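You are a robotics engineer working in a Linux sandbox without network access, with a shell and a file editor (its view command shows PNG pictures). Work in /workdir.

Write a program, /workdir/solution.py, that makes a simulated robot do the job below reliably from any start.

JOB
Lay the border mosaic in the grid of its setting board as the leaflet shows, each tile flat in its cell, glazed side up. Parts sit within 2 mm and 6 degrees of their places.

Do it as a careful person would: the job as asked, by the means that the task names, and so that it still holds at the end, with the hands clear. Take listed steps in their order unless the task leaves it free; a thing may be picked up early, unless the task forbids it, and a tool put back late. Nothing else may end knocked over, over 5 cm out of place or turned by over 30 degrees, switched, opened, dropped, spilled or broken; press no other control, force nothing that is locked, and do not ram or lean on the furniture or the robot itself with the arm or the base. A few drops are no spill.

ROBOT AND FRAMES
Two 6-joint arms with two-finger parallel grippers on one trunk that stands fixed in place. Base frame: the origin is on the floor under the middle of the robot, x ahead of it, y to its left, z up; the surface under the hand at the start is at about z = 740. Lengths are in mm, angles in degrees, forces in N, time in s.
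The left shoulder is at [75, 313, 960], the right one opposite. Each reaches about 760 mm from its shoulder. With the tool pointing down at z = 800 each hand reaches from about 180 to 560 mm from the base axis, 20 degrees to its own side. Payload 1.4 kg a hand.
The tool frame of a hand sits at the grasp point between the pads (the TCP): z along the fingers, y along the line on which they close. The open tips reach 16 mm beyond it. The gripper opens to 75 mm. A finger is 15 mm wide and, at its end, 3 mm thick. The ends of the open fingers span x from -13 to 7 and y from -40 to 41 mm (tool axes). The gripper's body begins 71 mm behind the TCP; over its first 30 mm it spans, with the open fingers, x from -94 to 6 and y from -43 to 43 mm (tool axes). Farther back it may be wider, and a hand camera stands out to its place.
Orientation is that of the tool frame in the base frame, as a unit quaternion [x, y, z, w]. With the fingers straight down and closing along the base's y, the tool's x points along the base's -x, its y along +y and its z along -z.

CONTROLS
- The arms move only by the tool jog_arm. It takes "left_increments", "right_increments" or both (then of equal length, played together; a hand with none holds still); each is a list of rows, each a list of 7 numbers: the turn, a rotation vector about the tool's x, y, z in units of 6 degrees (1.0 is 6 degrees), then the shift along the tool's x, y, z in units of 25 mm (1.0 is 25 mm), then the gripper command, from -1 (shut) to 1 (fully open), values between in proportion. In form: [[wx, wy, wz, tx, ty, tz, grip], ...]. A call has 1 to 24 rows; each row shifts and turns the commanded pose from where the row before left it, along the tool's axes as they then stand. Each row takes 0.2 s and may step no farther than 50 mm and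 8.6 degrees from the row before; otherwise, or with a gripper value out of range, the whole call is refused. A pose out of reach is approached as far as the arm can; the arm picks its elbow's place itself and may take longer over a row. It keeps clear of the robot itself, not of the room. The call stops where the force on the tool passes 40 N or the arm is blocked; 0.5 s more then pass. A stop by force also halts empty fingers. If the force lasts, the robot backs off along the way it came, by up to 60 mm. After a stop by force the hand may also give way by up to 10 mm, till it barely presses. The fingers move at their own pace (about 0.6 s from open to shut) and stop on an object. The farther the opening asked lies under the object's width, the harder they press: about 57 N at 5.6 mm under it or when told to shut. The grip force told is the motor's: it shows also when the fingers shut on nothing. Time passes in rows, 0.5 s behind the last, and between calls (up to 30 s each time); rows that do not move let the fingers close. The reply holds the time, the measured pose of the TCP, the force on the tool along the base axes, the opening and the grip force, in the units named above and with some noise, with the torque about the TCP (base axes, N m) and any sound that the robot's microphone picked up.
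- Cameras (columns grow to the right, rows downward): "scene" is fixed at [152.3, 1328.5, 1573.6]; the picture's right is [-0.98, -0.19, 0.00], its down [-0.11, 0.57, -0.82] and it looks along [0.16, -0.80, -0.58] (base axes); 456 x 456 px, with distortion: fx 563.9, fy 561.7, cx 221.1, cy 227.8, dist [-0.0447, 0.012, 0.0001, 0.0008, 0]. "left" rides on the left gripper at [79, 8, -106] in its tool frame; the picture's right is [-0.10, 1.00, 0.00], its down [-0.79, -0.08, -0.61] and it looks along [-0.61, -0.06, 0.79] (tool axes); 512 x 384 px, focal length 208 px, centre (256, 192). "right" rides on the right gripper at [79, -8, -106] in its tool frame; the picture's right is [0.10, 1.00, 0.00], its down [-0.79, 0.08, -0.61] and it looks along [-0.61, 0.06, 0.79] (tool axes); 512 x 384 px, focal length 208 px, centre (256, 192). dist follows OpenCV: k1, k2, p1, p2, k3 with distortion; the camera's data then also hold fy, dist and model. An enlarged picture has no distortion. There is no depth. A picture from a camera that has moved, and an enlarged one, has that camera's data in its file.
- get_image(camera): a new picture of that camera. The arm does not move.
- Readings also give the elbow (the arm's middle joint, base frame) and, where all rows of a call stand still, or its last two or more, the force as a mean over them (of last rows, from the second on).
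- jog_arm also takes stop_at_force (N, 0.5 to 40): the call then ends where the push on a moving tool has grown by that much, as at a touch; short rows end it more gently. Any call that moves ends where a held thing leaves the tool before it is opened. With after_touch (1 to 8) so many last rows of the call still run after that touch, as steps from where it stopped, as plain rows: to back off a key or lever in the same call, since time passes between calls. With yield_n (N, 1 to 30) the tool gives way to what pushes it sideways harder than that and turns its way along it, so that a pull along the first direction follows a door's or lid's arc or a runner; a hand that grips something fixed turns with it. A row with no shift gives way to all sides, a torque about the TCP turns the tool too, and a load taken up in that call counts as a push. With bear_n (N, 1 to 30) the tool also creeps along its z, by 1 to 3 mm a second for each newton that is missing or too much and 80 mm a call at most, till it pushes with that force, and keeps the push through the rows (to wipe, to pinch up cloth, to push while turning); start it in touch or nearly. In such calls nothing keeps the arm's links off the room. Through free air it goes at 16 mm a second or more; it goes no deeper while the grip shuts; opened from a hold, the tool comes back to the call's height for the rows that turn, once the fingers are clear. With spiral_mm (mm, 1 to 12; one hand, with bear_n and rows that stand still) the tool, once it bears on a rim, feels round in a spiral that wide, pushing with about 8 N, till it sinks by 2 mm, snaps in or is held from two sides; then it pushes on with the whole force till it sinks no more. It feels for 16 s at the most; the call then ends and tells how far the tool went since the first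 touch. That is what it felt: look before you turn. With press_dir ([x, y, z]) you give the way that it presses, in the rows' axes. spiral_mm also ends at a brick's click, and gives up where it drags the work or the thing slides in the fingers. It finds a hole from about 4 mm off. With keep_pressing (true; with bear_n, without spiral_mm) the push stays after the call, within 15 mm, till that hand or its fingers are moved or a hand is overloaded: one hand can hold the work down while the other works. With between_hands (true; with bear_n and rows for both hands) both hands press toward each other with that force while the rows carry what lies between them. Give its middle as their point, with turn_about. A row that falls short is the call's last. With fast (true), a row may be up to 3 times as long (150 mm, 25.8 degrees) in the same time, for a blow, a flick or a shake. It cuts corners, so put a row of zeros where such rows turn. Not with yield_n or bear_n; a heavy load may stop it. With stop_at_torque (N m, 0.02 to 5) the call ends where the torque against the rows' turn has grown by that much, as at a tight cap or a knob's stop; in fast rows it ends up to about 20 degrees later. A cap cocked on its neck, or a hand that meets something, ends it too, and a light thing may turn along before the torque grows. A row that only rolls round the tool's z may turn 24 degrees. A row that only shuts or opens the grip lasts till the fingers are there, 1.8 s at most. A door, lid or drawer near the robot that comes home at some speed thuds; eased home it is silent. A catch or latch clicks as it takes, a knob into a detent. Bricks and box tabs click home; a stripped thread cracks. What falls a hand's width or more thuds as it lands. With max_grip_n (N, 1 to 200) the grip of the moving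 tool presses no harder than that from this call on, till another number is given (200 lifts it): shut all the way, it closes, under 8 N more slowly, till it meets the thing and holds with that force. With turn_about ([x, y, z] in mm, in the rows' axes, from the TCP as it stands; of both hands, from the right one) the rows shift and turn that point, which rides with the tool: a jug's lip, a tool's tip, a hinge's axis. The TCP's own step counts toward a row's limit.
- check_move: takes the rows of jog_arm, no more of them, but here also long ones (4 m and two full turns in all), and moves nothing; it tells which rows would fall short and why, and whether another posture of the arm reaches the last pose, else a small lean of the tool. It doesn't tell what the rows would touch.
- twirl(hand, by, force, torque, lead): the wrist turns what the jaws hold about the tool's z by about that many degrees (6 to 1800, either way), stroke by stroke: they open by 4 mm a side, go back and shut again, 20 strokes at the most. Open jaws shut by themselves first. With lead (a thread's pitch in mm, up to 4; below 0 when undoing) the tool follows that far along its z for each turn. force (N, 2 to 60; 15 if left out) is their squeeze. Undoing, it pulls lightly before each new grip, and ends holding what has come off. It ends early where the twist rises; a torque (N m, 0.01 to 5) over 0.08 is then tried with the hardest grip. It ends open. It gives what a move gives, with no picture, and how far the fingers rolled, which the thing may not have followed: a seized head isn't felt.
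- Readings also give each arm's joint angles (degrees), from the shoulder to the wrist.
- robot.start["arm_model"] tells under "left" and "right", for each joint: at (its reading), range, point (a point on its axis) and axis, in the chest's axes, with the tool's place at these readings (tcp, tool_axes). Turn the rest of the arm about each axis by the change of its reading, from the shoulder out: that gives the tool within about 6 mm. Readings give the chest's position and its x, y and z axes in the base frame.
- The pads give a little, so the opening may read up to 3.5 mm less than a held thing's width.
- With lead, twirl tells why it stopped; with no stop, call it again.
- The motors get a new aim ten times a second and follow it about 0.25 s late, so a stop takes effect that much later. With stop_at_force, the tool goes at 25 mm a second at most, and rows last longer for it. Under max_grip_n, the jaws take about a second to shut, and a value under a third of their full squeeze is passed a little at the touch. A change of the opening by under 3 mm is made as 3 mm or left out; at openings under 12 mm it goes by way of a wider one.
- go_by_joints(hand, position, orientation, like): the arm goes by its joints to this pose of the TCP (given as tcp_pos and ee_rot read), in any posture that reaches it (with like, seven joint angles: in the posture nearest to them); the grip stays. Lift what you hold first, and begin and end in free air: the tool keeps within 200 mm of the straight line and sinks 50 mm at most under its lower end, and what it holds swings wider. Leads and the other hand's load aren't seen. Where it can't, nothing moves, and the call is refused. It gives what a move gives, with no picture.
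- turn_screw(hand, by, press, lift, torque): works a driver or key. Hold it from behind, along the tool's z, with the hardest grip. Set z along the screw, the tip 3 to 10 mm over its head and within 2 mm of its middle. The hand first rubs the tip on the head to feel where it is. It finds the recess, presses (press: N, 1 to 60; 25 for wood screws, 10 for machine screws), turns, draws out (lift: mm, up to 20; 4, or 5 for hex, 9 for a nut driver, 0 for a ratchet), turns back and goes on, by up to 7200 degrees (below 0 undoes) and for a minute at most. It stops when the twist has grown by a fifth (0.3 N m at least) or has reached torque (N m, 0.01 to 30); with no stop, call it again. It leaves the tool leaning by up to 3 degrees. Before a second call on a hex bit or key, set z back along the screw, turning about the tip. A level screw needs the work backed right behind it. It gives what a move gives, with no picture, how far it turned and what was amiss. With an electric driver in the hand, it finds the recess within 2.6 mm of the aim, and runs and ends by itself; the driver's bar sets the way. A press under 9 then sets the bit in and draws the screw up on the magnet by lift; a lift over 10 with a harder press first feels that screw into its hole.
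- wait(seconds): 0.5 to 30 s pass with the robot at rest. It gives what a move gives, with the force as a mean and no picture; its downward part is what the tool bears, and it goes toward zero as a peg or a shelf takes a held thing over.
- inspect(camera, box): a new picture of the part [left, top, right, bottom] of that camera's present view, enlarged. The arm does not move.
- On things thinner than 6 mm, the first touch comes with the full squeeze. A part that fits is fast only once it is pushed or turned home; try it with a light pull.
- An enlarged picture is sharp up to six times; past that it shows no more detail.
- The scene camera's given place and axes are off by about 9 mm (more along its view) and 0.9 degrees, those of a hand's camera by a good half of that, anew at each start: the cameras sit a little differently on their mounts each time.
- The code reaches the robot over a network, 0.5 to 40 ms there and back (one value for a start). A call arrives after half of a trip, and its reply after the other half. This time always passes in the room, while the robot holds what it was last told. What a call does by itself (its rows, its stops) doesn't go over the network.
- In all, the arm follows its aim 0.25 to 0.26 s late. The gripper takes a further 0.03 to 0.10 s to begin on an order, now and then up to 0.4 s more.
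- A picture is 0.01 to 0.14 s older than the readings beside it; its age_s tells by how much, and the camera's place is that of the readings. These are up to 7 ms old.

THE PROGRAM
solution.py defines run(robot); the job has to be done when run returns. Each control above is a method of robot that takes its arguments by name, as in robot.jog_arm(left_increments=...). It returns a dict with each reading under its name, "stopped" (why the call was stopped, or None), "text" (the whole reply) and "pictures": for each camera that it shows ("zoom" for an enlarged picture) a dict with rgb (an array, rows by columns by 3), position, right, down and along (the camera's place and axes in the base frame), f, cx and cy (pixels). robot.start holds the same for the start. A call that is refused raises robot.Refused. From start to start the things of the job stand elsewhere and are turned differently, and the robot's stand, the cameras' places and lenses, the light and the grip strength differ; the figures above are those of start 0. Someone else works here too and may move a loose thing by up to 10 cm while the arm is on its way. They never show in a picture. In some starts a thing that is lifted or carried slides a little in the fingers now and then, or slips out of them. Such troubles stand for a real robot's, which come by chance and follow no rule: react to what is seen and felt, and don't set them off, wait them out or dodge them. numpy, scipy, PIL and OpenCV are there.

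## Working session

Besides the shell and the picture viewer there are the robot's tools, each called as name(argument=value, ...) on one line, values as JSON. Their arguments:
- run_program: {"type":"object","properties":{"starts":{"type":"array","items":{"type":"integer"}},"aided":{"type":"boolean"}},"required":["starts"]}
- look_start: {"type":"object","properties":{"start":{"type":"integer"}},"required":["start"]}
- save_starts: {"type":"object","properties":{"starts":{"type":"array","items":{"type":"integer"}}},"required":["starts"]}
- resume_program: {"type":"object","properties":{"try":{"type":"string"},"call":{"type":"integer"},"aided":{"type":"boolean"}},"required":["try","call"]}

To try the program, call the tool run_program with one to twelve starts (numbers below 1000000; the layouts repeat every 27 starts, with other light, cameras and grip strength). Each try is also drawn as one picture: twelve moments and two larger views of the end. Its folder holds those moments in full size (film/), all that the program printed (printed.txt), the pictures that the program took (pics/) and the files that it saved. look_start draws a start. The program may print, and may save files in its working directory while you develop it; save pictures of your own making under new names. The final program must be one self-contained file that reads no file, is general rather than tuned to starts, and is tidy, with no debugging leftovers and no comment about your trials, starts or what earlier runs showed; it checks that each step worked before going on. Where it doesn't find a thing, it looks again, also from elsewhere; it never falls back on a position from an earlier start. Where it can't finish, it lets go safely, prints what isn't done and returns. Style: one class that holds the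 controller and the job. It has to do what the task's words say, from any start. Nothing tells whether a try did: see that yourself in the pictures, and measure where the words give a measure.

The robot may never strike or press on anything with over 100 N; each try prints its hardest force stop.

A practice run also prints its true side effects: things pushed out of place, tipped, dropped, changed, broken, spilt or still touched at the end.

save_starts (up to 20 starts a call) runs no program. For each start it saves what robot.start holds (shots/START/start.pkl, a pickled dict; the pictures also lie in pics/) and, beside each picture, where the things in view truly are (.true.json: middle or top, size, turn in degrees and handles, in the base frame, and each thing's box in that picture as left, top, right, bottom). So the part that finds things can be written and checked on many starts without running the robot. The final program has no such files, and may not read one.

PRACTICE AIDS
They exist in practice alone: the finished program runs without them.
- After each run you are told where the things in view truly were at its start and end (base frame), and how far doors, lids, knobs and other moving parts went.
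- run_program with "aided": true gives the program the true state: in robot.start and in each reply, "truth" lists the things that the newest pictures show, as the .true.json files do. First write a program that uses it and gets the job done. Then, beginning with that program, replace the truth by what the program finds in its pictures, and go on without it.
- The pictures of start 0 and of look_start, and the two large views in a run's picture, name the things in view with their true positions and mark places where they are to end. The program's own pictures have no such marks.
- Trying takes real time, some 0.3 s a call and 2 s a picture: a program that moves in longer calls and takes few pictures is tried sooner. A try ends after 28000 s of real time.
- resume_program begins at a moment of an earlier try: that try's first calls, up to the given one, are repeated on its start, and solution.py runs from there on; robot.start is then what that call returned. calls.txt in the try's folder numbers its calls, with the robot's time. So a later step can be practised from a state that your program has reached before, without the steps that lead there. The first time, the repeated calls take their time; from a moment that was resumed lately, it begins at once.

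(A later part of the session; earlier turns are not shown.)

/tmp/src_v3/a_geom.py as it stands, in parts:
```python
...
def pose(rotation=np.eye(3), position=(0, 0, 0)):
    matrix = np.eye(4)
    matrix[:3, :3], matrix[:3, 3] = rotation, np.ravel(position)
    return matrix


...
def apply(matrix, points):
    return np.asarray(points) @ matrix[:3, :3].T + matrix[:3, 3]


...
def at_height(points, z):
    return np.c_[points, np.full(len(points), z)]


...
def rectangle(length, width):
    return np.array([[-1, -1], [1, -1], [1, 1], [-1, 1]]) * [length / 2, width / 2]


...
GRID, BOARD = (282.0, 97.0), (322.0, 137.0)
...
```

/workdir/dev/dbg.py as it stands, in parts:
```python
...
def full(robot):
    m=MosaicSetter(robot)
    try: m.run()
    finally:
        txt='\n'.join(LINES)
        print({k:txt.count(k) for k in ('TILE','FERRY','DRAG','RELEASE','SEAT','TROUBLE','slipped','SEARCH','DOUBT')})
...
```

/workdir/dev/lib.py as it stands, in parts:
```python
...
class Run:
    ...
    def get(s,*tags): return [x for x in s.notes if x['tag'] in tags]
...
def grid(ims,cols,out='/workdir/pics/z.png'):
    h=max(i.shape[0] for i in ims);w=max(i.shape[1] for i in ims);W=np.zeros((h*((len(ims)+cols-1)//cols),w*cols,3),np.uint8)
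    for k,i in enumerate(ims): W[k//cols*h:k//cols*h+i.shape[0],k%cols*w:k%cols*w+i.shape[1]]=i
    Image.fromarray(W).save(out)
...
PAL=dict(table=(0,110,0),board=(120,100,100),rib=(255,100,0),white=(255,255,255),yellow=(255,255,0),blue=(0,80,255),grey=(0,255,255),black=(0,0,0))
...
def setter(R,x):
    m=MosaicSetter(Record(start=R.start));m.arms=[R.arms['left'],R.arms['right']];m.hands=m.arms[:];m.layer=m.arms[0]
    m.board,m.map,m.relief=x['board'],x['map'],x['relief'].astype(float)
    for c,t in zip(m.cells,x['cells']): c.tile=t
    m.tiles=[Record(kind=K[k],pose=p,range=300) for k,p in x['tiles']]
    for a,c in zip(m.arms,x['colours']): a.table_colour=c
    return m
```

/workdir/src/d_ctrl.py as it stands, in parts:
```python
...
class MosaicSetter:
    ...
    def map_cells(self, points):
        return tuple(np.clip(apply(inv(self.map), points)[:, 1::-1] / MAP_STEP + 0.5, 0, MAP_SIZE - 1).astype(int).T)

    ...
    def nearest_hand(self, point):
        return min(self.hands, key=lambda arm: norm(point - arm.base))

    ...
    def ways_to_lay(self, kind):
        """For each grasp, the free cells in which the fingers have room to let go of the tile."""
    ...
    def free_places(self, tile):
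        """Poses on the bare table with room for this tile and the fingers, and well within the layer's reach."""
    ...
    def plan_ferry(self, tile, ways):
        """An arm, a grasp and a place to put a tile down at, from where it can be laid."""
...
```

View /workdir/runs/023_start4/film.png

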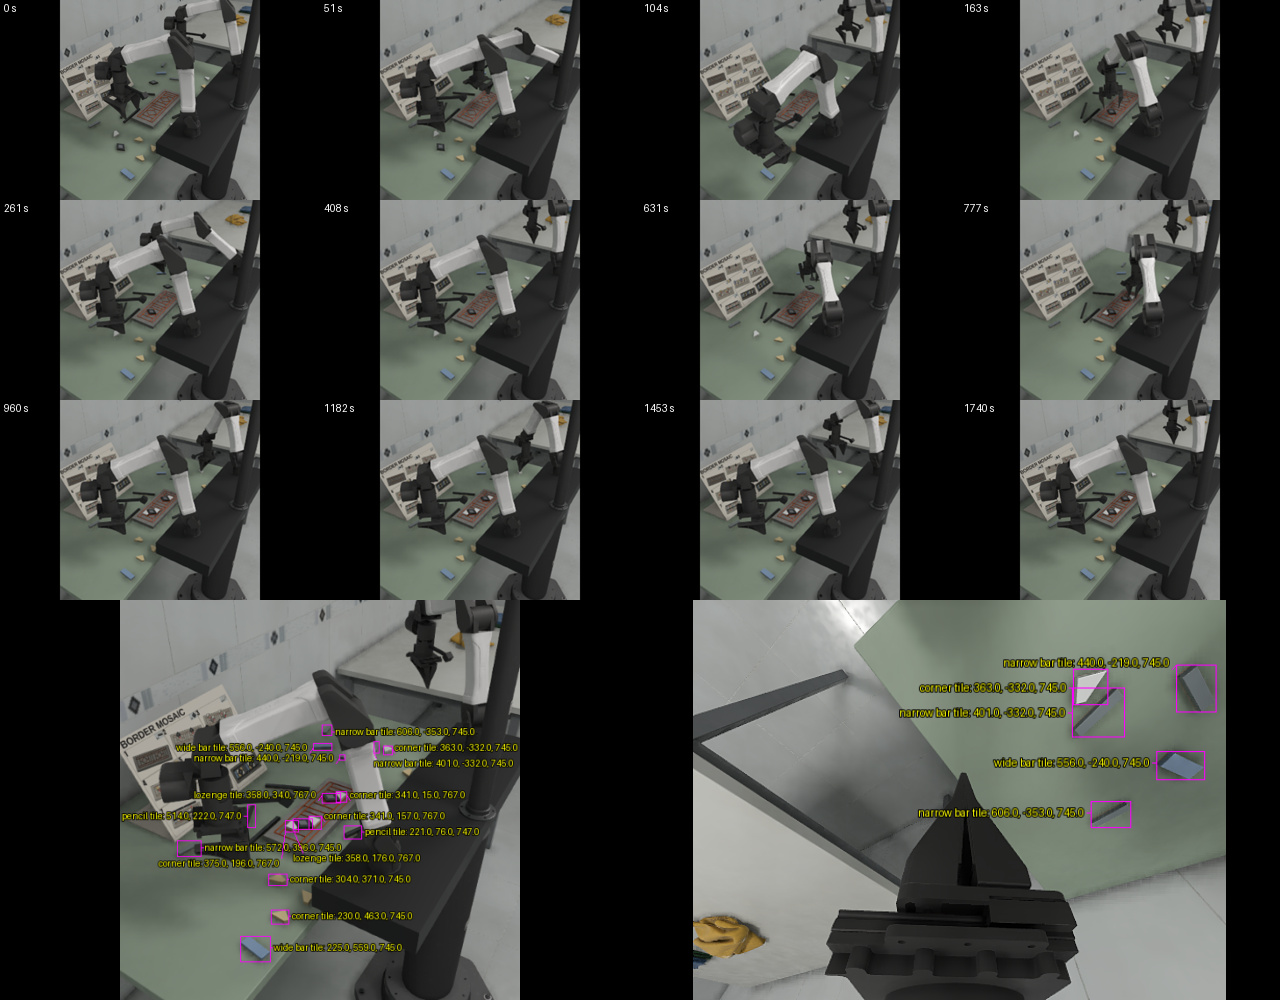

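```bash
cd /workdir; cat > dev/t30.py <<'EOF'
exec(open('/workdir/dev/lib.py').read())
def from_map(R):
    x=R.get('map')[0]
    m=setter(R,dict(board=x['board'],map=x['map'],relief=x['relief'],cells=[None]*20,tiles=x['tiles'],colours=[None,None]))
    for a,e in zip(m.arms,x['errors']): a.errors=e if len(e)==14 else np.r_[e,0,0]
    m.bare=x['bare'];m.clear_of_trunk=lambda arm,tool:(lambda x,y,z:x>230 or abs(y)>500)(*apply(tool,arm.wrist))
    m.layer=m.nearest_hand(m.board[:3,3]);return m
def draw(m,extra=[]):
    X,Y=np.meshgrid(np.arange(900,0,-1.5),np.arange(900,-700,-1.5),indexing='ij');P=np.c_[X.ravel(),Y.ravel(),np.full(X.size,m.table_z)]
    c=m.map_cells(P);im=np.zeros(X.shape+(3,),np.uint8);im[...,1]=m.bare[c].reshape(X.shape)*110;im[...,0]=np.clip(m.relief[c].reshape(X.shape),0,200)
    px=lambda p:np.int32(np.c_[(900-p[:,1])/1.5,(900-p[:,0])/1.5])
    cv2.polylines(im,[px(apply(m.board,at_height(rectangle(*BOARD),0)))],True,(255,128,0),1)
    for t in m.tiles: cv2.fillConvexPoly(im,px(apply(t.pose,t.kind.foot)),PAL[t.kind.colour])
    for k,p,col in extra: cv2.polylines(im,[px(apply(p,k.foot))],True,col,1)
    for a in m.arms:
        for r in(430,490,560): cv2.circle(im,tuple(int(v) for v in px(a.base[None])[0]),int(r/1.5),(120,120,255),1)
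    return im
if __name__=='__main__':
    R=Run(sys.argv[1]);m=from_map(R)
    t=min(m.tiles,key=lambda t:norm(t.pose[:2,3]-[250,-340]))
    pl=list(m.free_places(t));print(len(pl),{tuple(p[:2,3].round()) for p in pl})
    print(m.plan_ferry(t,m.ways_to_lay(t.kind)))
    grid([draw(m,[(t.kind,p,(255,255,255)) for p in pl[::12]])],1)
EOF
python3 dev/t30.py 023_start4
```

```text
480 {(np.float64(525.0), np.float64(428.0)), (np.float64(541.0), np.float64(268.0)), (np.float64(524.0), np.float64(447.0)), (np.float64(464.0), np.float64(442.0)), (np.float64(351.0), np.float64(571.0)), (np.float64(506.0), np.float64(426.0)), (np.float64(394.0), np.float64(334.0)), (np.float64(502.0), np.float64(465.0)), (np.float64(329.0), np.float64(589.0)), (np.float64(333.0), np.float64(550.0)), (np.float64(507.0), np.float64(406.0)), (np.float64(394.0), np.float64(535.0)), (np.float64(484.0), np.float64(444.0)), (np.float64(296.0), np.float64(305.0)), (np.float64(491.0), np.float64(364.0)), (np.float64(416.0), np.float64(517.0)), (np.float64(354.0), np.float64(331.0)), (np.float64(462.0), np.float64(462.0)), (np.float64(393.0), np.float64(555.0)), (np.float64(349.0), np.float64(591.0)), (np.float64(376.0), np.float64(313.0)), (np.float64(527.0), np.float64(408.0)), (np.float64(480.0), np.float64(483.0)), (np.float64(436.0), np.float64(519.0)), (np.float64(317.0), np.float64(-115.0)), (np.float64(479.0), np.float64(81.0)), (np.float64(376.0), np.float64(514.0)), (np.float64(482.0), np.float64(464.0)), (np.float64(418.0), np.float64(498.0)), (np.float64(496.0), np.float64(103.0)), (np.float64(504.0), np.float64(446.0)), (np.float64(391.0), np.float64(575.0)), (np.float64(478.0), np.float64(503.0)), (np.float64(396.0), np.float64(516.0)), (np.float64(466.0), np.float64(422.0)), (np.float64(515.0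), np.float64(326.0)), (np.float64(537.0), np.float64(308.0)), (np.float64(486.0), np.float64(424.0)), (np.float64(493.0), np.float64(143.0)), (np.float64(297.0), np.float64(506.0))}
None
```

View /workdir/pics/z.png

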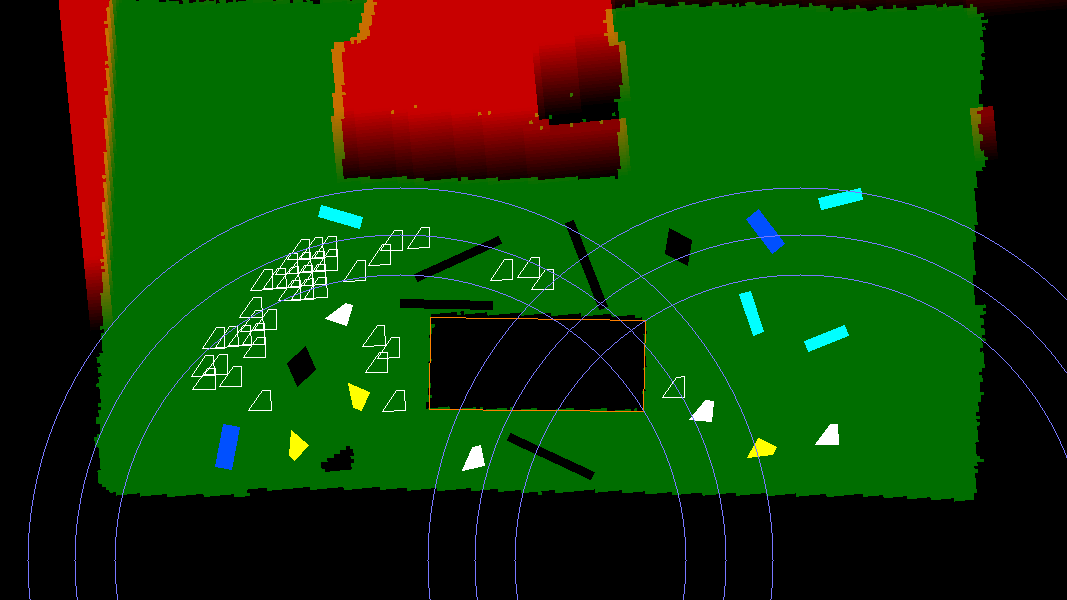

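```bash
cd /workdir; grep -v "line up\|ribs \|rub to\|load\|check_move\|touch\|hypo\|match\|locate\|gripped [0-9]\|RELEASE" runs/023_start12/log.txt | cut -c1-150 | head -210
```

```text
  54   64.2 calibrated [ 0.04  0.69  0.23 -3.33  1.1  -1.   -3.11  1.07 -6.9  -0.39  0.07  0.29 -0.21 -0.85] [-0.17  0.57  0.24 -3.5   1.05 -0.88  0.5
  84  103.3 survey [2, 4, 4, 2, 4, 4]
  87  109.4 TILE lozenge [ 701.65 -118.18  737.95  164.92] None
  87  109.4 DRAG right 35.00 [-106.07 -106.07    0.  ]
 112  145.2 TILE lozenge [ 608.79 -206.99  737.95  169.77] None
 113  145.2 FERRY right 20 3.50 36.02 [329.88   4.5  739.4    0.     0.   169.77]
 139  183.1 TILE lozenge [333.     7.74 737.95 169.77] (3.5, 0, 36)
 184  219.1 LAID lozenge [ 0.03  0.29 -0.76  0.02 -0.08  0.29] [-0.73 -0.75 -0.79 -0.77] 0.58
 187  224.3 TILE lozenge [742.82 469.57 737.95 101.86] None
 187  224.3 DRAG left 45.00 [-144.89   38.82    0.  ]
 206  261.4   ! jog_arm None angles: [-40.3, 13.8, 0.0, 96.3, 73.0, 91.3, -1.1] | right_elbow: [123.1, -353.9, 1216.0] | left joints allow a turn abou
 211  265.5 TROUBLE Trouble the lozenge isn't where it was
 216  269.9 SEARCH lozenge [602.43 503.9  737.95] lozenge [737.43 470.9  737.95 101.86] 0.67
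 220  275.6 FOUND lozenge [754.01 467.96 737.37] 101.85 1.69 0.84
 223  281.0 SEARCH lozenge [677.43 578.9  737.95] lozenge on its side [ 713.43  473.9   737.95 -121.01] 0.46
 227  286.5 FOUND lozenge [736.63 459.23 738.58] 102.56 2.48 0.89
 230  291.8 SEARCH lozenge [527.43 428.9  737.95] lozenge upside down [552.37 459.35 748.95 155.22] 0.32
 233  295.5 SEARCH lozenge [677.43 428.9  737.95] lozenge upside down [771.93 376.4  737.95  19.4 ] 0.45
 236  299.4 SEARCH lozenge [527.43 578.9  737.95] lozenge upside down [550.6  465.3  748.95 155.22] 0.34
 236  299.4 TROUBLE Trouble a lozenge has gone missing
 259  326.9 TILE lozenge [746.   469.   737.95 101.86] None
 259  326.9 DRAG left 50.00 [-144.89  -38.82    0.  ]
 277  362.6 TILE lozenge [630.38 436.56 737.95 101.86] None
 277  362.6 FERRY left 30 3.50 36.02 [440.77 427.   739.4    0.     0.   101.86]
 294  385.2 TILE lozenge [439.98 421.69 737.95 101.86] (3.5, 0, 36)
 364  440.2 LAID lozenge [-0.24  0.04 -0.32 -0.17  0.79 -0.08] [-0.63 -0.42 -0.02 -0.23] 0.55
 367  445.3 TILE white corner [364.77 399.45 737.95  30.1 ] (3.5, 0, 30)
 407  478.5 LAID white corner [-0.16 -0.13 -0.69 -0.06  0.04  0.5 ] [-0.7  -0.66 -0.68 -0.71] 0.62
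 410  482.9 TILE white corner [ 374.86  564.57  737.95 -155.29] (3.5, 0, 30)
 444  512.8 LAID white corner [-0.38 -0.13 -0.47  0.04  0.12 -0.52] [-0.46 -0.44 -0.51 -0.49] 0.60
 448  520.2 TILE white corner [ 365.32 -181.3   737.95 -131.21] None
 448  520.2 FERRY right 0 3.50 30.50 [ 349.87    4.94  739.4    -0.     -0.   -131.21]
 467  548.0 TILE white corner [ 347.05    4.56  737.95 -131.21] (3.5, 0, 30)
 479  563.2 DROP white corner [489.74 119.99 794.41] in board [32.92 18.17 34.46]
 479  563.2 TROUBLE Trouble a white corner slipped out of the fingers
 482  567.1 SEARCH white corner [489.74 119.99 737.95] white corner [456.8  118.45 766.8   96.33] 0.88
 485  570.1 FOUND white corner [456.86 112.59 764.54] 91.95 24.36 1.40
 485  570.1    truth ('corner tile', [441.0, 109.0, 776.0], -90.0, 29, [762.0, 789.0])
 485  570.1 TILE white corner [456.86 112.59 764.54  90.98] (6.5, 0, 30)
 524  608.6 LAID white corner [-0.16 -0.01 -0.76 -0.17  0.04 -0.99] [-0.81 -0.71 -0.73 -0.82] 0.63
 528  616.3 TILE white corner [ 471.48 -328.26  737.95 -119.17] None
 528  616.3 FERRY right 0 3.50 30.50 [ 349.87    4.94  739.4    -0.     -0.   -119.17]
 549  646.3 TILE white corner [ 348.24    5.04  737.95 -119.17] (3.5, 0, 30)
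 593  683.7 LAID white corner [-0.1   0.02 -0.54  0.07  0.35  0.32] [-0.53 -0.43 -0.63 -0.6 ] 0.58
 596  689.3 TILE yellow corner [358.04 -67.31 737.95  72.25] (3.5, 10, 30)
 607  704.7 DROP yellow corner [469.62 174.57 794.45] in board [-21.72  -1.81  34.5 ]
 607  704.7 TROUBLE Trouble a yellow corner slipped out of the fingers
 610  708.8 SEARCH yellow corner [469.62 174.57 737.95] yellow corner [ 466.18  145.98  763.95 -131.21] 0.84
 613  711.6 FOUND yellow corner [466.28 148.41 763.11] -132.67 7.36 1.34
 613  711.6    truth ('corner tile', [475.0, 105.0, 767.0], -90.0, 0, [762.0, 773.0])
 613  711.6 TILE yellow corner [ 466.28  148.41  763.11 -132.3 ] (6.5, 0, 30)
 659  749.9 LAID yellow corner [ 2.18  0.14  1.77 -0.19 -6.92  0.39] [ 1.89  3.31  3.2  -0.85] 0.59
 660  751.5    SEAT [-0.24 -2.43  0.  ] [-2.21 -0.13  0.  ]
 674  769.1 LAID yellow corner [-0.43 -0.1  -0.76 -0.11  0.37  0.3 ] [-0.73 -0.81 -0.87 -0.65] 0.61
 677  773.1 TILE yellow corner [ 482.22  358.17  737.95 -131.21] (3.5, 10, 30)
 714  805.1 LAID yellow corner [ 0.24 -0.24 -0.8   0.29 -0.35  0.71] [-0.89 -0.81 -0.66 -0.87] 0.66
 717  809.3 TILE yellow corner [561.87 462.62 737.95  48.17] (6.5, 20, 30)
 749  838.6 LAID yellow corner [-0.4   0.31 -0.89 -0.53  0.39  0.43] [-0.73 -0.81 -1.1  -0.87] 0.58
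 753  846.5 TILE yellow corner [714.69 386.79 737.95   6.02] None
 753  846.5 DRAG left 35.00 [-129.9   75.     0. ]
 768  877.0 TILE yellow corner [571.55 464.38 737.95  12.04] None
 768  877.0 FERRY left 20 3.50 30.50 [482.06 367.88 739.4    0.     0.    12.04]
 789  899.6 TILE yellow corner [483.2  369.41 737.95  12.04] (6.5, 0, 30)
 852  947.1 LAID yellow corner [-0.27 -0.2  -0.83  0.1   0.26 -0.75] [-0.86 -0.92 -0.87 -0.71] 0.60
 855  950.4 TILE wide bar [362.28 185.23 737.95   4.39] (3.5, 0, 64)
 869  966.5 DROP wide bar [472.21 282.58 791.81] in board [-129.72    1.07   31.85]
 869  966.5 TROUBLE Trouble a wide bar slipped out of the fingers
 872  971.1 SEARCH wide bar [472.21 282.58 737.95] wide bar [448.28 249.31 770.15 114.12] 0.91
 875  974.0 FOUND wide bar [448.11 249.7  770.34] 114.41 0.60 1.51
 875  974.0    truth ('corner tile', [441.0, 246.0, 767.0], 91.0, 0, [762.0, 773.0])
 875  974.0 TILE wide bar [448.11 249.7  770.34 114.41] (3.5, 0, 64)
 921 1014.7 LAID wide bar [ 1.92 -0.32  0.87 -0.18 -8.19 -0.76] [-0.77  2.66  2.51 -0.91] 0.52
 922 1016.3    SEAT [-1.27 13.54  0.  ] [-2.25  0.29  0.  ]
 937 1035.3 LAID wide bar [-0.52 -0.78 -0.76  0.47 -0.09 -0.17] [-1.04 -1.   -0.48 -0.52] 0.55
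 940 1040.1 TILE wide bar [501.49 452.56 737.95  13.17] (3.5, 0, 64)
 954 1057.3 DROP wide bar [472.79 140.96 790.24] in board [11.9   1.27 30.29]
 954 1057.3 TROUBLE Trouble a wide bar slipped out of the fingers
 958 1062.3 SEARCH wide bar [472.79 140.96 737.95] wide bar upside down [489.5  161.59 763.95  21.95] 0.90
 962 1066.3 FOUND wide bar upside down [489.9  161.69 762.45] 21.75 1.94 1.71
 962 1066.3    truth ('wide bar tile', [475.0, 158.0, 771.0], 111.0, 180, [766.0, 777.0])
 962 1066.3 TILE wide bar upside down [489.9  161.69 762.45  21.75] None
 963 1066.3 FERRY left 30 5.50 64.00 [ 345.55  204.89  750.87   19.22 -100.04 -127.18]
 975 1085.8   ! jog_arm stopped in row 1 (left hand): the force on the tool passed its limit at 49 N (the readings are from after the stop); the comma
 976 1087.8 TROUBLE Trouble the left hand was stopped: stopped in row 1 (left hand): the force on the tool passed its limit at 49 N (the readings are 
 979 1093.2 SEARCH wide bar [345.55 204.89 737.95] wide bar on its side [338.96 214.69 737.95  23.1 ] 0.88
 982 1096.2 FOUND wide bar on its side [338.5  215.89 737.21] -157.71 1.14 1.51
 982 1096.2    truth ('wide bar tile', [326.0, 213.0, 752.0], -68.0, 90, [740.0, 764.0])
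 982 1096.2 TILE wide bar on its side [ 338.25  215.97  737.95 -157.71] None
 982 1096.2 FERRY left 0 18.50 11.00 [ 345.12  224.89  742.6     9.55  -48.48 -150.9 ]
 999 1119.4 SEARCH wide bar [345.12 224.89 737.95] wide bar [343.42 228.78 737.95 114.12] 0.95
1002 1122.2 FOUND wide bar [343.72 228.15 735.67] 113.58 5.94 1.45
1002 1122.2    truth ('wide bar tile', [331.0, 226.0, 745.0], 113.0, 0, [740.0, 751.0])
1002 1122.2 TILE wide bar [342.33 228.63 739.34 113.47] (3.5, 0, 64)
1011 1136.3 DROP wide bar [386.9  200.8  791.29] in board [-48.16 -84.46  31.34]
1011 1136.3 TROUBLE Trouble a wide bar slipped out of the fingers
1014 1139.0 SEARCH wide bar [386.9  200.8  737.95] wide bar [365.9  212.8  737.95 149.23] 0.95
1017 1141.9 FOUND wide bar [365.88 215.02 736.28] 147.25 1.47 1.52
1017 1141.9    truth ('wide bar tile', [353.0, 211.0, 745.0], 147.0, 0, [740.0, 751.0])
1017 1141.9 TILE wide bar [365.23 215.24 737.95 147.25] (3.5, 10, 64)
1068 1183.9 LAID wide bar [ 2.96 -0.16  1.12 -0.16 -8.51  0.46] [-0.54  3.01  2.79 -0.76] 0.49
1069 1185.6    SEAT [-1.3  -6.22  0.  ] [-3.06  0.18  0.  ]
1084 1204.5 LAID wide bar [-0.14 -0.26 -0.69 -0.17 -0.08  0.19] [-0.61 -0.57 -0.77 -0.8 ] 0.54
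1087 1209.9 TILE narrow bar [564.56 558.67 737.95 168.26] (3.5, 30, 64)
1151 1262.9   ! jog_arm stopped in row 1 (left hand): the force on the tool passed its limit at 40 N (the readings are from after the stop); the comma
1152 1265.0 TROUBLE Trouble the left hand was stopped: stopped in row 1 (left hand): the force on the tool passed its limit at 40 N (the readings are 
1155 1271.2 DROP narrow bar [483.16 208.23 809.56] in board [-55.34  11.82  49.61]
1155 1271.2 TROUBLE Trouble a narrow bar slipped out of the fingers
1158 1274.4 SEARCH narrow bar [483.16 208.23 737.95] narrow bar [452.03 132.89 770.15  95.5 ] 0.92
1161 1277.7 FOUND narrow bar [452.11 132.35 771.21] 94.60 2.62 1.45
1161 1277.7    truth ('wide bar tile', [458.0, 137.0, 767.0], -90.0, 0, [762.0, 773.0])
1161 1277.7 TILE narrow bar [452.11 132.35 771.21  94.6 ] (3.5, 0, 64)
1220 1328.0 LAID narrow bar [-17.43  -0.45   0.33  -0.04  -4.14   0.3 ] [-0.22  0.94  0.88 -0.27] 0.48
1221 1339.5    SEAT [0.02 0.74 0.  ] [17.44  0.45  0.  ]
1237 1365.7 LAID narrow bar [-18.28  -0.64  -0.14  -0.33  -1.1   -0.  ] [-0.11  0.2  -0.17 -0.48] 0.48
1238 1367.5    SEAT [ 0.   -0.01  0.  ] [18.28  0.64  0.  ]
1252 1390.2 LAID narrow bar [-17.8   -0.3    2.    -0.38   2.81   0.07] [2.61 1.83 1.4  2.18] 0.49
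1253 1401.1    SEAT [0.01 0.19 0.  ] [17.8  0.3  0. ]
1265 1418.2 LAID narrow bar [ 1.85 -0.39 -4.32  0.36  0.67 -0.1 ] [-4.43 -4.61 -4.21 -4.02] 0.47
1265 1418.2 TILE narrow bar [470.57 178.34 755.87 -89.92] None
1265 1418.2 DRAG left 0.00 [-150.    0.    0.]
1280 1451.3 SEARCH narrow bar [320.57 178.34 737.95] narrow bar [457.95 161.17 763.95  90.95] 0.65
1283 1455.0 FOUND narrow bar [466.02 164.02 767.67] 90.33 2.18 1.43
1283 1455.0    truth ('narrow bar tile', [458.0, 159.0, 767.0], -89.0, 0, [762.0, 773.0])
1291 1463.0 LAID narrow bar [-0.18 -0.29 -0.61 -0.03  0.9   0.53] [-0.47 -0.72 -0.75 -0.5 ] 0.51
1295 1471.5 TILE narrow bar [ 435.68 -191.66  737.95   13.64] (3.5, 40, 16)
1310 1487.1 DROP narrow bar [378.97  -1.04 810.07] in board [153.66 -92.92  50.11]
1310 1487.1 TROUBLE Trouble a narrow bar slipped out of the fingers
1313 1489.8 SEARCH narrow bar [378.97  -1.04 737.95] narrow bar on its side [349.97 -24.58 737.95 138.59] 0.84
1316 1493.2 FOUND narrow bar on its side [347.95 -22.26 739.95] -43.37 3.93 1.46
1316 1493.2    truth ('narrow bar tile', [335.0, -26.0, 748.0], 47.0, 90, [740.0, 756.0])
1316 1493.2 TILE narrow bar on its side [348.43 -22.88 737.95 -43.37] None
1317 1493.2 FERRY right 0 10.50 11.00 [330.31 -15.49 743.32  32.23 -40.78 -97.24]
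1325 1512.3    felt -0.77
1335 1527.8   ! jog_arm None egrees) | right joints allow a turn about the tool's z of: [20.0, 0.0] | the right wrist leant on something, up to 7 N | 
1339 1537.4 SEARCH narrow bar [330.31 -15.49 737.95] narrow bar [325.81 -10.99 737.95 168.26] 0.98
1342 1540.4 FOUND narrow bar [325.74 -12.4  735.61] 166.54 2.04 1.53
1342 1540.4    truth ('narrow bar tile', [311.0, -15.0, 745.0], 167.0, 0, [740.0, 751.0])
1342 1540.4 TILE narrow bar [325.2  -11.63 737.95 166.54] (3.5, 0, 64)
1355 1558.6 DROP narrow bar [470.86 179.37 787.53] in board [-26.51  -0.56  27.58]
1355 1558.6 TROUBLE Trouble a narrow bar slipped out of the fingers
1359 1564.5 SEARCH narrow bar [470.86 179.37 737.95] narrow bar [458.99 142.88 770.15  72.76] 0.76
1362 1567.5 FOUND narrow bar [457.54 145.19 771.27] 74.87 1.42 1.37
1362 1567.5    truth ('wide bar tile', [457.0, 136.0, 767.0], -90.0, 0, [762.0, 773.0])
1362 1567.5 TILE narrow bar [457.54 145.19 771.27  74.87] (3.5, 0, 64)
1393 1599.5 LAID narrow bar [-0.76 -0.02 -1.08 -0.1   0.08  0.38] [-1.01 -1.03 -1.15 -1.12] 0.55
1397 1607.4 TILE narrow bar [ 502.08 -219.2   737.95   40.93] None
1398 1607.4 FERRY right 0 3.50 16.00 [330.74 -35.49 739.4    0.     0.    40.93]
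1412 1622.1 DROP narrow bar [ 441.67 -147.75  794.56] in board [300.53 -30.6   34.6 ]
1412 1622.1 TROUBLE Trouble a narrow bar slipped out of the fingers
1415 1625.7 SEARCH narrow bar [ 441.67 -147.75  737.95] narrow bar [ 483.67 -218.25  737.95   40.93] 0.99
1418 1628.6 FOUND narrow bar [ 484.85 -219.87  735.22] 41.08 1.90 1.43
1418 1628.6    truth ('narrow bar tile', [470.0, -223.0, 745.0], -138.0, 0, [740.0, 751.0])
1418 1628.6 TILE narrow bar [ 483.61 -220.19  737.95   41.08] None
1419 1628.6 FERRY right 0 3.50 16.00 [330.74 -35.49 739.4    0.     0.    41.08]
1440 1659.9 TILE narrow bar [330.06 -33.35 737.95  40.93] (3.5, 0, 64)
1455 1675.7 DROP narrow bar [380.76  15.23 791.87] in board [137.39 -91.08  31.92]
1455 1675.7 TROUBLE Trouble a narrow bar slipped out of the fingers
1458 1679.8 SEARCH narrow bar [380.76  15.23 737.95] narrow bar [331.26 -31.27 737.95  40.93] 0.97
1461 1683.0 FOUND narrow bar [330.06 -33.31 734.33] 42.32 2.29 1.54
1461 1683.0    truth ('narrow bar tile', [316.0, -34.0, 745.0], -138.0, 0, [740.0, 751.0])
1462 1683.0 TILE narrow bar [329.21 -32.1  737.95  42.32] (3.5, 0, 64)
1502 1721.4 LAID narrow bar [  3.17  -0.18   2.11   0.84 -13.6   -0.76] [-0.28  3.48  4.51  0.75] 0.42
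1503 1723.0    SEAT [-1.24  8.2   0.  ] [ 3.39 -0.15  0.  ]
1518 1744.6 LAID narrow bar [-0.22  0.08  0.14 -0.33  4.06  0.06] [ 0.89 -0.24 -0.6   0.53] 0.51
1523 1755.5 TILE narrow bar [525.4  -97.42 737.95 122.78] None
1523 1755.5 FERRY right 0 3.50 64.00 [330.74 -35.49 739.4    0.     0.   122.78]
1537 1773.9 DROP narrow bar [330.2  -34.03 776.36] in board [ 186.52 -141.77   16.4 ]
1537 1773.9 TROUBLE Trouble a narrow bar slipped out of the fingers
1541 1782.6 SEARCH narrow bar [330.2  -34.03 737.95] narrow bar [375.11 -58.94 737.95 122.78] 0.97
1545 1787.1 FOUND narrow bar [376.67 -60.63 735.28] 125.54 0.68 1.39
1545 1787.1    truth ('narrow bar tile', [361.0, -62.0, 745.0], -55.0, 0, [740.0, 751.0])
1545 1787.1 TILE narrow bar [375.62 -59.33 737.95 125.54] (3.5, 10, 64)
1642 1859.9 LAID narrow bar [  1.93  -0.25   0.75   0.79 -14.03   0.27] [-1.61  2.28  3.11 -0.77] 0.44
1643 1864.2    SEAT [-2.15 -7.22  0.  ] [ 2.11 -0.26  0.  ]
1656 1879.8 LAID narrow bar [  2.16  -0.4    1.13  -0.02 -16.8    0.44] [-1.14  3.49  3.4  -1.23] 0.46
1657 1883.4    SEAT [-2.63 -7.3   0.  ] [ 2.44 -0.43  0.  ]
1670 1899.2 LAID narrow bar [  0.95   0.1   -0.45   1.5  -12.66  -1.01] [-3.09  0.41  2.2  -1.3 ] 0.44
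1671 1901.9    SEAT [-2.55 18.05  0.  ] [1.49 0.17 0.  ]
1687 1922.8 LAID narrow bar [-0.68 -0.17 -1.   -0.85  0.18  0.42] [-0.5  -0.55 -1.5  -1.45] 0.52
1690 1931.3 TILE pencil [589.18  89.02 737.95 108.29] (6.5, 30, 12)
1708 1950.5 DROP pencil [513.41  80.83 802.99] in board [72.14 41.73 43.04]
1708 1950.5 TROUBLE Trouble a pencil slipped out of the fingers
1712 1955.8 SEARCH pencil [513.41  80.83 737.95] pencil [587.29  86.79 737.95 106.12] 0.93
1715 1961.3 FOUND pencil [593.45  89.58 735.46] 107.43 1.76 1.35
1715 1961.3    truth ('pencil tile', [575.0, 85.0, 747.0], -73.0, 0, [740.0, 754.0])
1715 1961.3 TILE pencil [590.63  90.74 737.95 107.43] (6.5, 30, 12)
1765 2006.9 LAID pencil [-1.91 -0.89  3.59  1.5   1.51  0.19] [5.25 1.62 1.94 5.56] 0.56
1766 2009.8    SEAT [-6.61  0.12  0.  ] [-1.9  -0.93  0.  ]
1780 2027.6 LAID pencil [ 1.21 -0.15 -0.95  1.02 -0.64 -0.24] [-1.82 -0.29 -0.08 -1.61] 0.64
1785 2041.3 TILE pencil [584.64 -97.56 737.95  86.63] None
1785 2041.3 DRAG right 20.00 [-95.26 -55.     0.  ]
1801 2071.2 TILE pencil [ 466.99 -160.93  737.95   86.63] None
1801 2071.2 DRAG right 0.00 [ 0. 40.  0.]
1813 2094.1 TILE pencil [ 466.99 -121.34  737.95   86.63] None
1813 2094.1 DRAG right 0.00 [ -0. -40.   0.]
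1827 2120.5 TILE pencil [622.54 331.75 737.95  84.46] None
1827 2120.5 DRAG left 20.00 [-106.07  106.07    0.  ]
1841 2147.4 TILE pencil [499.05 438.19 737.95  84.46] (6.5, 0, 12)
1853 2158.5   ! jog_arm stopped in row 5 (left hand): the held thing left the tool; the commanded pose is now the measured one .0, -210.0] | chest pos
1853 2158.5 TROUBLE Trouble a pencil slipped out of the fingers
1856 2162.8 SEARCH pencil [472.28 412.29 737.95] pencil [472.28 428.79 737.95  86.63] 0.90
1859 2168.2 FOUND pencil [471.81 428.93 737.37] 86.11 0.64 1.53
1859 2168.2    truth ('wide bar tile', [457.0, 278.0, 767.0], 90.0, 0, [762.0, 773.0])
1859 2168.2 TILE pencil [471.58 428.87 737.95  86.11] (6.5, 0, 12)
1869 2185.9 DROP pencil [470.23 360.28 788.51] in board [-207.42   -0.71   28.55]
1869 2185.9 TROUBLE Trouble a pencil slipped out of the fingers
1872 2189.1 SEARCH pencil [470.23 360.28 737.95] pencil [471.34 389.42 737.95 119.12] 0.91
1875 2194.5 FOUND pencil [471.67 389.85 737.48] 119.92 0.42 1.45
1875 2194.5    truth ('wide bar tile', [457.0, 278.0, 767.0], 90.0, 0, [762.0, 773.0])
1875 2194.5 TILE pencil [471.49 389.82 737.95 119.92] (6.5, 0, 12)
```

```bash
cd /workdir; grep -v "line up\|ribs \|rub to\|load\|check_move\|touch\|hypo\|match\|locate\|gripped [0-9]\|RELEASE" runs/023_start12/log.txt | cut -c1-150 | tail -n +211; sed -n '/^1087/,/^1161/p' runs/023_start12/log.txt | cut -c1-170;  sed -n '/^1161 1277.7 TILE/,/^1291/p' runs/023_start12/log.txt | grep -v hypo| cut -c1-150
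```

```text
1928 2241.8 LAID pencil [-0.03  0.22 -0.98  0.37 -0.29  0.25] [-1.37 -0.67 -0.59 -1.29] 0.64
1932 2248.4 TILE pencil [684.15 127.29 737.95 121.28] None
1932 2248.4 DRAG left 35.00 [-75.  129.9   0. ]
1948 2282.4 TILE pencil [586.88 268.59 737.95 121.28] (6.5, 10, 12)
1963 2299.6 DROP pencil [489.28 257.22 795.64] in board [-104.31   18.07   35.68]
1963 2299.6 TROUBLE Trouble a pencil slipped out of the fingers
1966 2302.4 SEARCH pencil [489.28 257.22 737.95] pencil [426.   225.47 773.15  90.96] 0.36
1970 2308.7 SEARCH pencil [564.28 332.22 737.95] pencil [534.29 262.62 761.25 162.43] 0.43
1973 2314.4 SEARCH pencil [414.28 182.22 737.95] pencil [424.36 219.43 772.53  93.13] 0.35
1976 2319.9 SEARCH pencil [564.28 182.22 737.95] pencil [505.71  96.29 772.59  90.96] 0.37
1979 2325.5 SEARCH pencil [414.28 332.22 737.95] pencil [424.38 231.23 772.72  90.96] 0.31
1979 2325.5 TROUBLE Trouble a pencil has gone missing
1983 2335.3 TILE pencil [ 467.52 -166.81  737.95   86.63] None
1983 2335.3 DRAG right 0.00 [ 0. 40.  0.]
1995 2357.7 TILE pencil [ 467.14 -127.66  737.95   86.63] None
1995 2357.7 DRAG right 0.00 [ -0. -40.   0.]
2008 2381.1 DRAG right 0.00 [ 0. 40.  0.]
2021 2403.2 DRAG right 0.00 [ -0. -40.   0.]
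2034 2425.8 TILE pencil [ 465.37 -176.42  737.95   86.63] None
2034 2425.8 DRAG right 0.00 [ 0. 40.  0.]
2046 2448.2 TILE pencil [ 466.44 -134.7   737.95   86.63] None
2046 2448.2 DRAG right 0.00 [ -0. -40.   0.]
2059 2471.4 TILE pencil [ 464.46 -179.86  737.95   86.63] None
2059 2471.4 DRAG right 0.00 [ 0. 40.  0.]
2071 2493.7 TILE pencil [ 465.91 -139.91  737.95   86.63] None
2071 2493.7 DRAG right 0.00 [ -0. -40.   0.]
2084 2517.1 TILE pencil [ 462.74 -185.63  737.95   86.63] None
2084 2517.1 DRAG right 0.00 [ 0. 40.  0.]
2102 2543.7 DRAG right 0.00 [ 0. 40.  0.]
2118 2572.0 TILE pencil [ 463.68 -104.76  737.95   86.63] (6.5, 20, 12)
2122 2577.7 TROUBLE Trouble the pencil isn't where it was
2125 2582.3 SEARCH pencil [ 463.68 -104.76  737.95] pencil [ 463.94 -105.57  737.95   86.63] 0.90
2129 2589.5 FOUND pencil [ 469.46 -106.69  735.71] 86.13 2.19 1.44
2129 2589.5    truth ('pencil tile', [450.0, -109.0, 747.0], -94.0, 0, [740.0, 754.0])
2129 2589.5 DRAG right 0.00 [ -0. -40.   0.]
2141 2617.5 SEARCH pencil [ 467.54 -144.66  737.95] pencil [ 461.54 -150.66  737.95   86.63] 0.88
2144 2621.3 FOUND pencil [ 463.29 -151.49  738.19] 85.57 0.97 1.55
2144 2621.3    truth ('pencil tile', [449.0, -154.0, 747.0], -95.0, 0, [740.0, 754.0])
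2144 2621.3 TILE pencil [ 463.4  -151.45  737.95   85.57] None
2144 2621.3 DRAG right 0.00 [ -0. -40.   0.]
2155 2645.5 SEARCH pencil [ 463.4  -191.45  737.95] pencil [ 461.9  -195.95  737.95   84.46] 0.90
2159 2650.2 FOUND pencil [ 462.2  -198.02  737.82] 85.18 0.97 1.52
2159 2650.2    truth ('pencil tile', [448.0, -200.0, 747.0], -95.0, 0, [740.0, 754.0])
2159 2650.2 DRAG right 0.00 [ -0. -40.   0.]
2170 2673.2 SEARCH pencil [ 462.14 -238.04  737.95] pencil [ 460.64 -239.54  737.95   84.46] 0.90
2173 2676.9 FOUND pencil [ 461.57 -240.16  737.64] 85.04 0.95 1.55
2173 2676.9    truth ('pencil tile', [448.0, -243.0, 747.0], -95.0, 0, [740.0, 754.0])
2173 2676.9 TILE pencil [ 461.43 -240.2   737.95   85.04] None
2173 2676.9 DRAG right 0.00 [ -0. -40.   0.]
2184 2700.8 SEARCH pencil [ 461.43 -280.2   737.95] pencil [ 461.43 -278.7   737.95   84.46] 0.91
2187 2704.5 FOUND pencil [ 460.66 -280.27  737.82] 84.81 1.01 1.55
2187 2704.5    truth ('pencil tile', [447.0, -283.0, 747.0], -95.0, 0, [740.0, 754.0])
2187 2704.5 TILE pencil [ 460.6  -280.28  737.95   84.81] None
2187 2704.5 DRAG right 0.00 [ 0. 40.  0.]
2197 2728.4 SEARCH pencil [ 460.6  -240.28  737.95] pencil [ 462.1  -241.78  737.95   84.46] 0.90
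2200 2732.1 FOUND pencil [ 463.   -243.32  737.57] 84.55 1.12 1.54
2200 2732.1    truth ('pencil tile', [449.0, -245.0, 747.0], -96.0, 0, [740.0, 754.0])
2200 2732.1 TILE pencil [ 462.83 -243.36  737.95   84.55] None
2200 2732.1 DRAG right 0.00 [ -0. -40.   0.]
2211 2756.2 SEARCH pencil [ 462.83 -283.36  737.95] pencil [ 462.83 -283.36  737.95   84.46] 0.91
2214 2759.9 FOUND pencil [ 462.84 -283.66  738.14] 84.25 1.01 1.52
2214 2759.9    truth ('pencil tile', [449.0, -286.0, 747.0], -96.0, 0, [740.0, 754.0])
2214 2759.9 TILE pencil [ 462.92 -283.65  737.95   84.25] None
2214 2759.9 DRAG right 0.00 [ -0. -40.   0.]
2225 2783.7 SEARCH pencil [ 462.92 -323.65  737.95] pencil [ 462.92 -325.15  737.95   84.46] 0.91
2228 2787.2 FOUND pencil [ 462.86 -326.21  738.26] 83.88 1.03 1.52
2228 2787.2    truth ('pencil tile', [449.0, -329.0, 747.0], -96.0, 0, [740.0, 754.0])
2228 2787.2 TILE pencil [ 463.   -326.2   737.95   83.88] None
2228 2787.2 DRAG right 0.00 [ -0. -40.   0.]
2238 2809.5 SEARCH pencil [ 463.   -366.2   737.95] pencil [ 464.5  -360.2   737.95   84.46] 0.92
2241 2813.1 FOUND pencil [ 463.9  -359.64  738.4 ] 84.04 1.13 1.50
2241 2813.1    truth ('pencil tile', [450.0, -364.0, 747.0], -96.0, 0, [740.0, 754.0])
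2241 2813.1 TILE pencil [ 464.1  -359.65  737.95   84.04] None
2241 2813.1 DRAG right 0.00 [ -0. -40.   0.]
2252 2837.4 SEARCH pencil [ 464.1  -399.65  737.95] pencil [ 465.6  -398.15  737.95   84.46] 0.92
2255 2841.2 FOUND pencil [ 464.89 -398.59  738.48] 83.90 1.29 1.47
2255 2841.2    truth ('pencil tile', [450.0, -403.0, 747.0], -96.0, 0, [740.0, 754.0])
2255 2841.2 TILE pencil [ 465.14 -398.63  737.95   83.9 ] None
2255 2841.2 DRAG right 0.00 [ 0. 40.  0.]
2265 2864.1 SEARCH pencil [ 465.14 -358.63  737.95] pencil [ 469.64 -361.63  737.95   84.46] 0.92
2268 2867.7 FOUND pencil [ 469.42 -362.89  738.39] 83.81 1.18 1.49
2268 2867.7    truth ('pencil tile', [456.0, -366.0, 747.0], -96.0, 0, [740.0, 754.0])
2268 2867.7 TILE pencil [ 469.62 -362.91  737.95   83.81] None
2268 2867.7 DRAG right 0.00 [ -0. -40.   0.]
2279 2891.8 SEARCH pencil [ 469.62 -402.91  737.95] pencil [ 471.12 -399.91  737.95   84.46] 0.92
2282 2895.8 FOUND pencil [ 470.34 -401.66  738.26] 83.54 1.22 1.47
2282 2895.8    truth ('pencil tile', [456.0, -405.0, 747.0], -96.0, 0, [740.0, 754.0])
1087 1209.9 TILE narrow bar [564.56 558.67 737.95 168.26] (3.5, 30, 64)
1090 1214.1    match [0. 0.] 0.97 0.99
1091 1214.1    locate [-0.23 -0.21  0.32 -0.01 -0.05  0.22] 0.42
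1094 1217.5    gripped 62.90 of 64.00 [-0.04 -0.37  0.81  0.09 -0.2   0.24]
1098 1225.0    load [ 0.64 -0.09 -1.24] [0.02 2.5  0.07] 0.62 False
1099 1225.0    ribs 207 0.82 1 [ 1.65 -0.54  0.11 -0.07  0.06 -0.17]
1102 1227.6       line up 2 [ 0.8  -1.25 17.11 -0.32 -0.07  0.14] 1.27 -0.92
1106 1231.0       line up 4 [-0.24 -0.04  5.28 -0.04  0.11 -0.04] 0.26 0.05
1108 1232.0    ribs 195 0.89 1 [ 1.73 -0.25  0.91  0.13 -0.32 -0.03]
1109 1232.0    load [-6.38  0.19  3.96] [-0.27 20.59 -0.11] 0.54 True
1115 1237.8       line up 5 [ 0.48 -0.11 24.53  0.04 -0.23 -0.03] 0.50 1.10
1117 1238.8    ribs 197 0.71 1 [ 2.7  -0.55  0.54  0.28 -0.37 -0.14]
1120 1241.2       line up 3 [-0.16  0.17 25.72 -0.03  0.02  0.2 ] 0.27 0.58
1122 1242.3    ribs 194 0.71 1 [ 3.08 -0.66  0.73  0.28 -0.36 -0.18]
1123 1242.3    load [2.84 0.21 6.43] [-0.09 -5.91 -0.08] 0.56 True
1129 1247.4       line up 5 [-2.42 -0.21  7.64 -0.06  0.6  -0.16] 2.51 -1.99
1131 1248.5    ribs 182 0.66 1 [ 0.55  0.35 -0.48  0.16 -0.21  0.09]
1137 1253.3       line up 5 [-0.75 -0.6   7.16 -0.08  0.47 -0.4 ] 0.97 -1.55
1139 1254.3    ribs 182 0.66 1 [-1.98  0.74 -2.13  0.13  0.25  0.34]
1145 1258.9       line up 5 [-1.65 -0.37  7.82 -0.13  0.15 -0.08] 1.70 -2.30
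1147 1260.0    ribs 177 0.65 1 [-3.34  0.48 -3.27 -0.01  0.48  0.45]
1148 1260.0    load [  3.66  -0.36 -10.64] [ -0.11 -14.64   0.02] 0.65 True
1151 1262.9   ! jog_arm stopped in row 1 (left hand): the force on the tool passed its limit at 40 N (the readings are from after the stop); the commanded pose is now the
1152 1265.0 TROUBLE Trouble the left hand was stopped: stopped in row 1 (left hand): the force on the tool passed its limit at 40 N (the readings are from after the stop)
1155 1271.2 DROP narrow bar [483.16 208.23 809.56] in board [-55.34  11.82  49.61]
1155 1271.2 TROUBLE Trouble a narrow bar slipped out of the fingers
1158 1274.4 SEARCH narrow bar [483.16 208.23 737.95] narrow bar [452.03 132.89 770.15  95.5 ] 0.92
1161 1277.7       hypo narrow bar 0 0.96 1.00 0.61 1.06 1.45 [-0.55 -0.02 33.26  1.27  2.29 -0.93]
1161 1277.7 TILE narrow bar [452.11 132.35 771.21  94.6 ] (3.5, 0, 64)
1164 1282.6    locate [-2.68 -0.43 -3.07 -0.04  0.67 -0.17] 0.51
1171 1288.9    gripped 63.10 of 64.00 [ 0.02 -0.73 -0.1  -0.04 -0.23  0.03]
1174 1295.0    load [0.82 0.48 0.  ] [ 0.09 -1.37 -0.05] 0.62 False
1175 1295.0    ribs 206 0.85 1 [-0.01 -0.27 -0.08 -0.05 -0.18  0.16]
1178 1297.5       line up 2 [-0.22 -0.92 14.97 -0.16  0.07  0.21] 0.95 1.13
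1184 1302.3       line up 5 [ 0.75 -0.09  5.31 -0.07  0.15 -0.03] 0.76 0.05
1186 1303.4    ribs 200 0.83 1 [ 0.11 -0.51  0.44 -0.05 -0.22  0.14]
1190 1306.5       line up 4 [-0.05  0.15  6.17 -0.07  0.05 -0.34] 0.24 -0.82
1192 1307.5    ribs 199 0.82 1 [ 0.81 -0.81  0.37 -0.09 -0.2   0.02]
1198 1312.1       line up 5 [-0.44 -0.46  5.76 -0.03  0.02  0.1 ] 0.50 -0.43
1200 1313.1    ribs 194 0.80 1 [ 1.84 -0.86  0.35 -0.09 -0.2  -0.07]
1201 1313.1    load [ 0.17  0.   -0.28] [-0.01  0.07 -0.03] 0.62 False
1207 1317.8       line up 5 [ 0.79  0.66  4.9   0.12  0.11 -0.17] 0.89 0.48
1209 1318.9    ribs 208 0.84 1 [ 1.86 -0.75  0.28 -0.03 -0.12 -0.12]
1210 1318.9    load [-0.05  0.14  0.11] [0.12 0.11 0.08] 0.65 False
1210 1318.9    RELEASE 3 [ 0.49  0.35  5.38  0.27  0.01 -0.2 ]
1215 1323.4    ribs 206 0.79 1 [ 1.99 -1.09  0.2  -0.11 -0.1  -0.12]
1219 1328.0    ribs 268 0.69 1 [ 0.88 -1.02  0.29 -0.12  0.01 -0.16]
1220 1328.0 LAID narrow bar [-17.43  -0.45   0.33  -0.04  -4.14   0.3 ] [-0.22  0.94  0.88 -0.27] 0.48
1221 1339.5    SEAT [0.02 0.74 0.  ] [17.44  0.45  0.  ]
1222 1341.7    touch [471.71 197.97 769.79] [3.1, -2.0, 6.5]
1223 1343.8    touch [471.51 197.77 769.79] [2.6, -1.0, 6.9]
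1224 1349.0    rub to [470.38 185.39 769.35] [-1.2, 4.0, 6.1]
1225 1351.7    rub to [470.66 181.16 768.45] [3.7, 3.5, 3.7]
1226 1353.6    rub to [470.32 181.99 763.67] [-3.5, 6.8, 3.5]
1227 1355.8    rub to [470.58 182.35 760.79] [-4.4, 7.4, 6.4]
1228 1357.9    rub to [470.72 181.94 760.97] [-2.7, 9.5, 5.9]
1232 1361.2    ribs 241 0.64 1 [-0.19 -0.37  0.35 -0.26  0.32  0.23]
1236 1365.7    ribs 169 0.71 1 [ 1.03 -0.76  0.18 -0.01 -0.07  0.02]
1237 1365.7 LAID narrow bar [-18.28  -0.64  -0.14  -0.33  -1.1   -0.  ] [-0.11  0.2  -0.17 -0.48] 0.48
1238 1367.5    SEAT [ 0.   -0.01  0.  ] [18.28  0.64  0.  ]
1239 1369.6    touch [469.08 199.23 769.32] [-2.7, 0.9, 4.9]
1240 1371.7    touch [469.08 199.02 769.12] [1.2, 0.7, 8.2]
1241 1376.9    rub to [469.67 188.69 766.75] [-2.3, 5.1, 6.0]
1242 1380.0    rub to [469.29 185.59 766.34] [1.7, 6.4, 7.0]
1243 1382.6    rub to [468.69 172.85 765.26] [-2.8, 6.0, 1.6]
1247 1385.9    ribs 182 0.69 1 [ 1.17 -0.48 -0.01  0.01 -0.11 -0.01]
1251 1390.2    ribs 266 0.72 1 [ 1.43 -0.85  0.63 -0.12  0.2  -0.09]
1252 1390.2 LAID narrow bar [-17.8   -0.3    2.    -0.38   2.81   0.07] [2.61 1.83 1.4  2.18] 0.49
1253 1401.1    SEAT [0.01 0.19 0.  ] [17.8  0.3  0. ]
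1254 1403.3    touch [470.73 197.44 769.7 ] [2.5, -1.1, 5.9]
1255 1405.4    touch [470.73 197.44 769.7 ] [3.2, -0.5, 5.7]
1256 1410.5    rub to [470.53 177.88 760.54] [-1.1, 1.1, 0.2]
1260 1413.9    ribs 255 0.69 1 [-0.39 -0.4   0.5  -0.04  0.25  0.21]
1264 1418.2    ribs 171 0.71 1 [ 1.15 -0.46  0.24 -0.02 -0.14  0.03]
1265 1418.2 LAID narrow bar [ 1.85 -0.39 -4.32  0.36  0.67 -0.1 ] [-4.43 -4.61 -4.21 -4.02] 0.47
1265 1418.2 TILE narrow bar [470.57 178.34 755.87 -89.92] None
1265 1418.2 DRAG left 0.00 [-150.    0.    0.]
1270 1432.1    touch [471.21 178.02 765.77] [-0.4, 0.9, 3.8]
1271 1434.2    touch [471.1  179.01 764.38] [-0.6, -0.2, 5.3]
1272 1436.4    touch [471.32 179.85 763.7 ] [0.1, 1.5, 6.3]
1273 1438.5    touch [471.43 179.85 763.6 ] [-0.1, 0.8, 5.4]
1275 1445.2    rub to [318.14 178.69 741.33] [1.4, -0.5, -0.4]
1280 1451.3 SEARCH narrow bar [320.57 178.34 737.95] narrow bar [457.95 161.17 763.95  90.95] 0.65
1283 1455.0 FOUND narrow bar [466.02 164.02 767.67] 90.33 2.18 1.43
1283 1455.0    truth ('narrow bar tile', [458.0, 159.0, 767.0], -89.0, 0, [762.0, 773.0])
1286 1458.3    ribs 249 0.70 1 [-0.67 -1.05 -0.04 -0.26  0.39  0.24]
1290 1463.0    ribs 204 0.66 1 [ 0.83 -1.23  0.14 -0.05  0.08  0.13]
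1291 1463.0 LAID narrow bar [-0.18 -0.29 -0.61 -0.03  0.9   0.53] [-0.47 -0.72 -0.75 -0.5 ] 0.51
```

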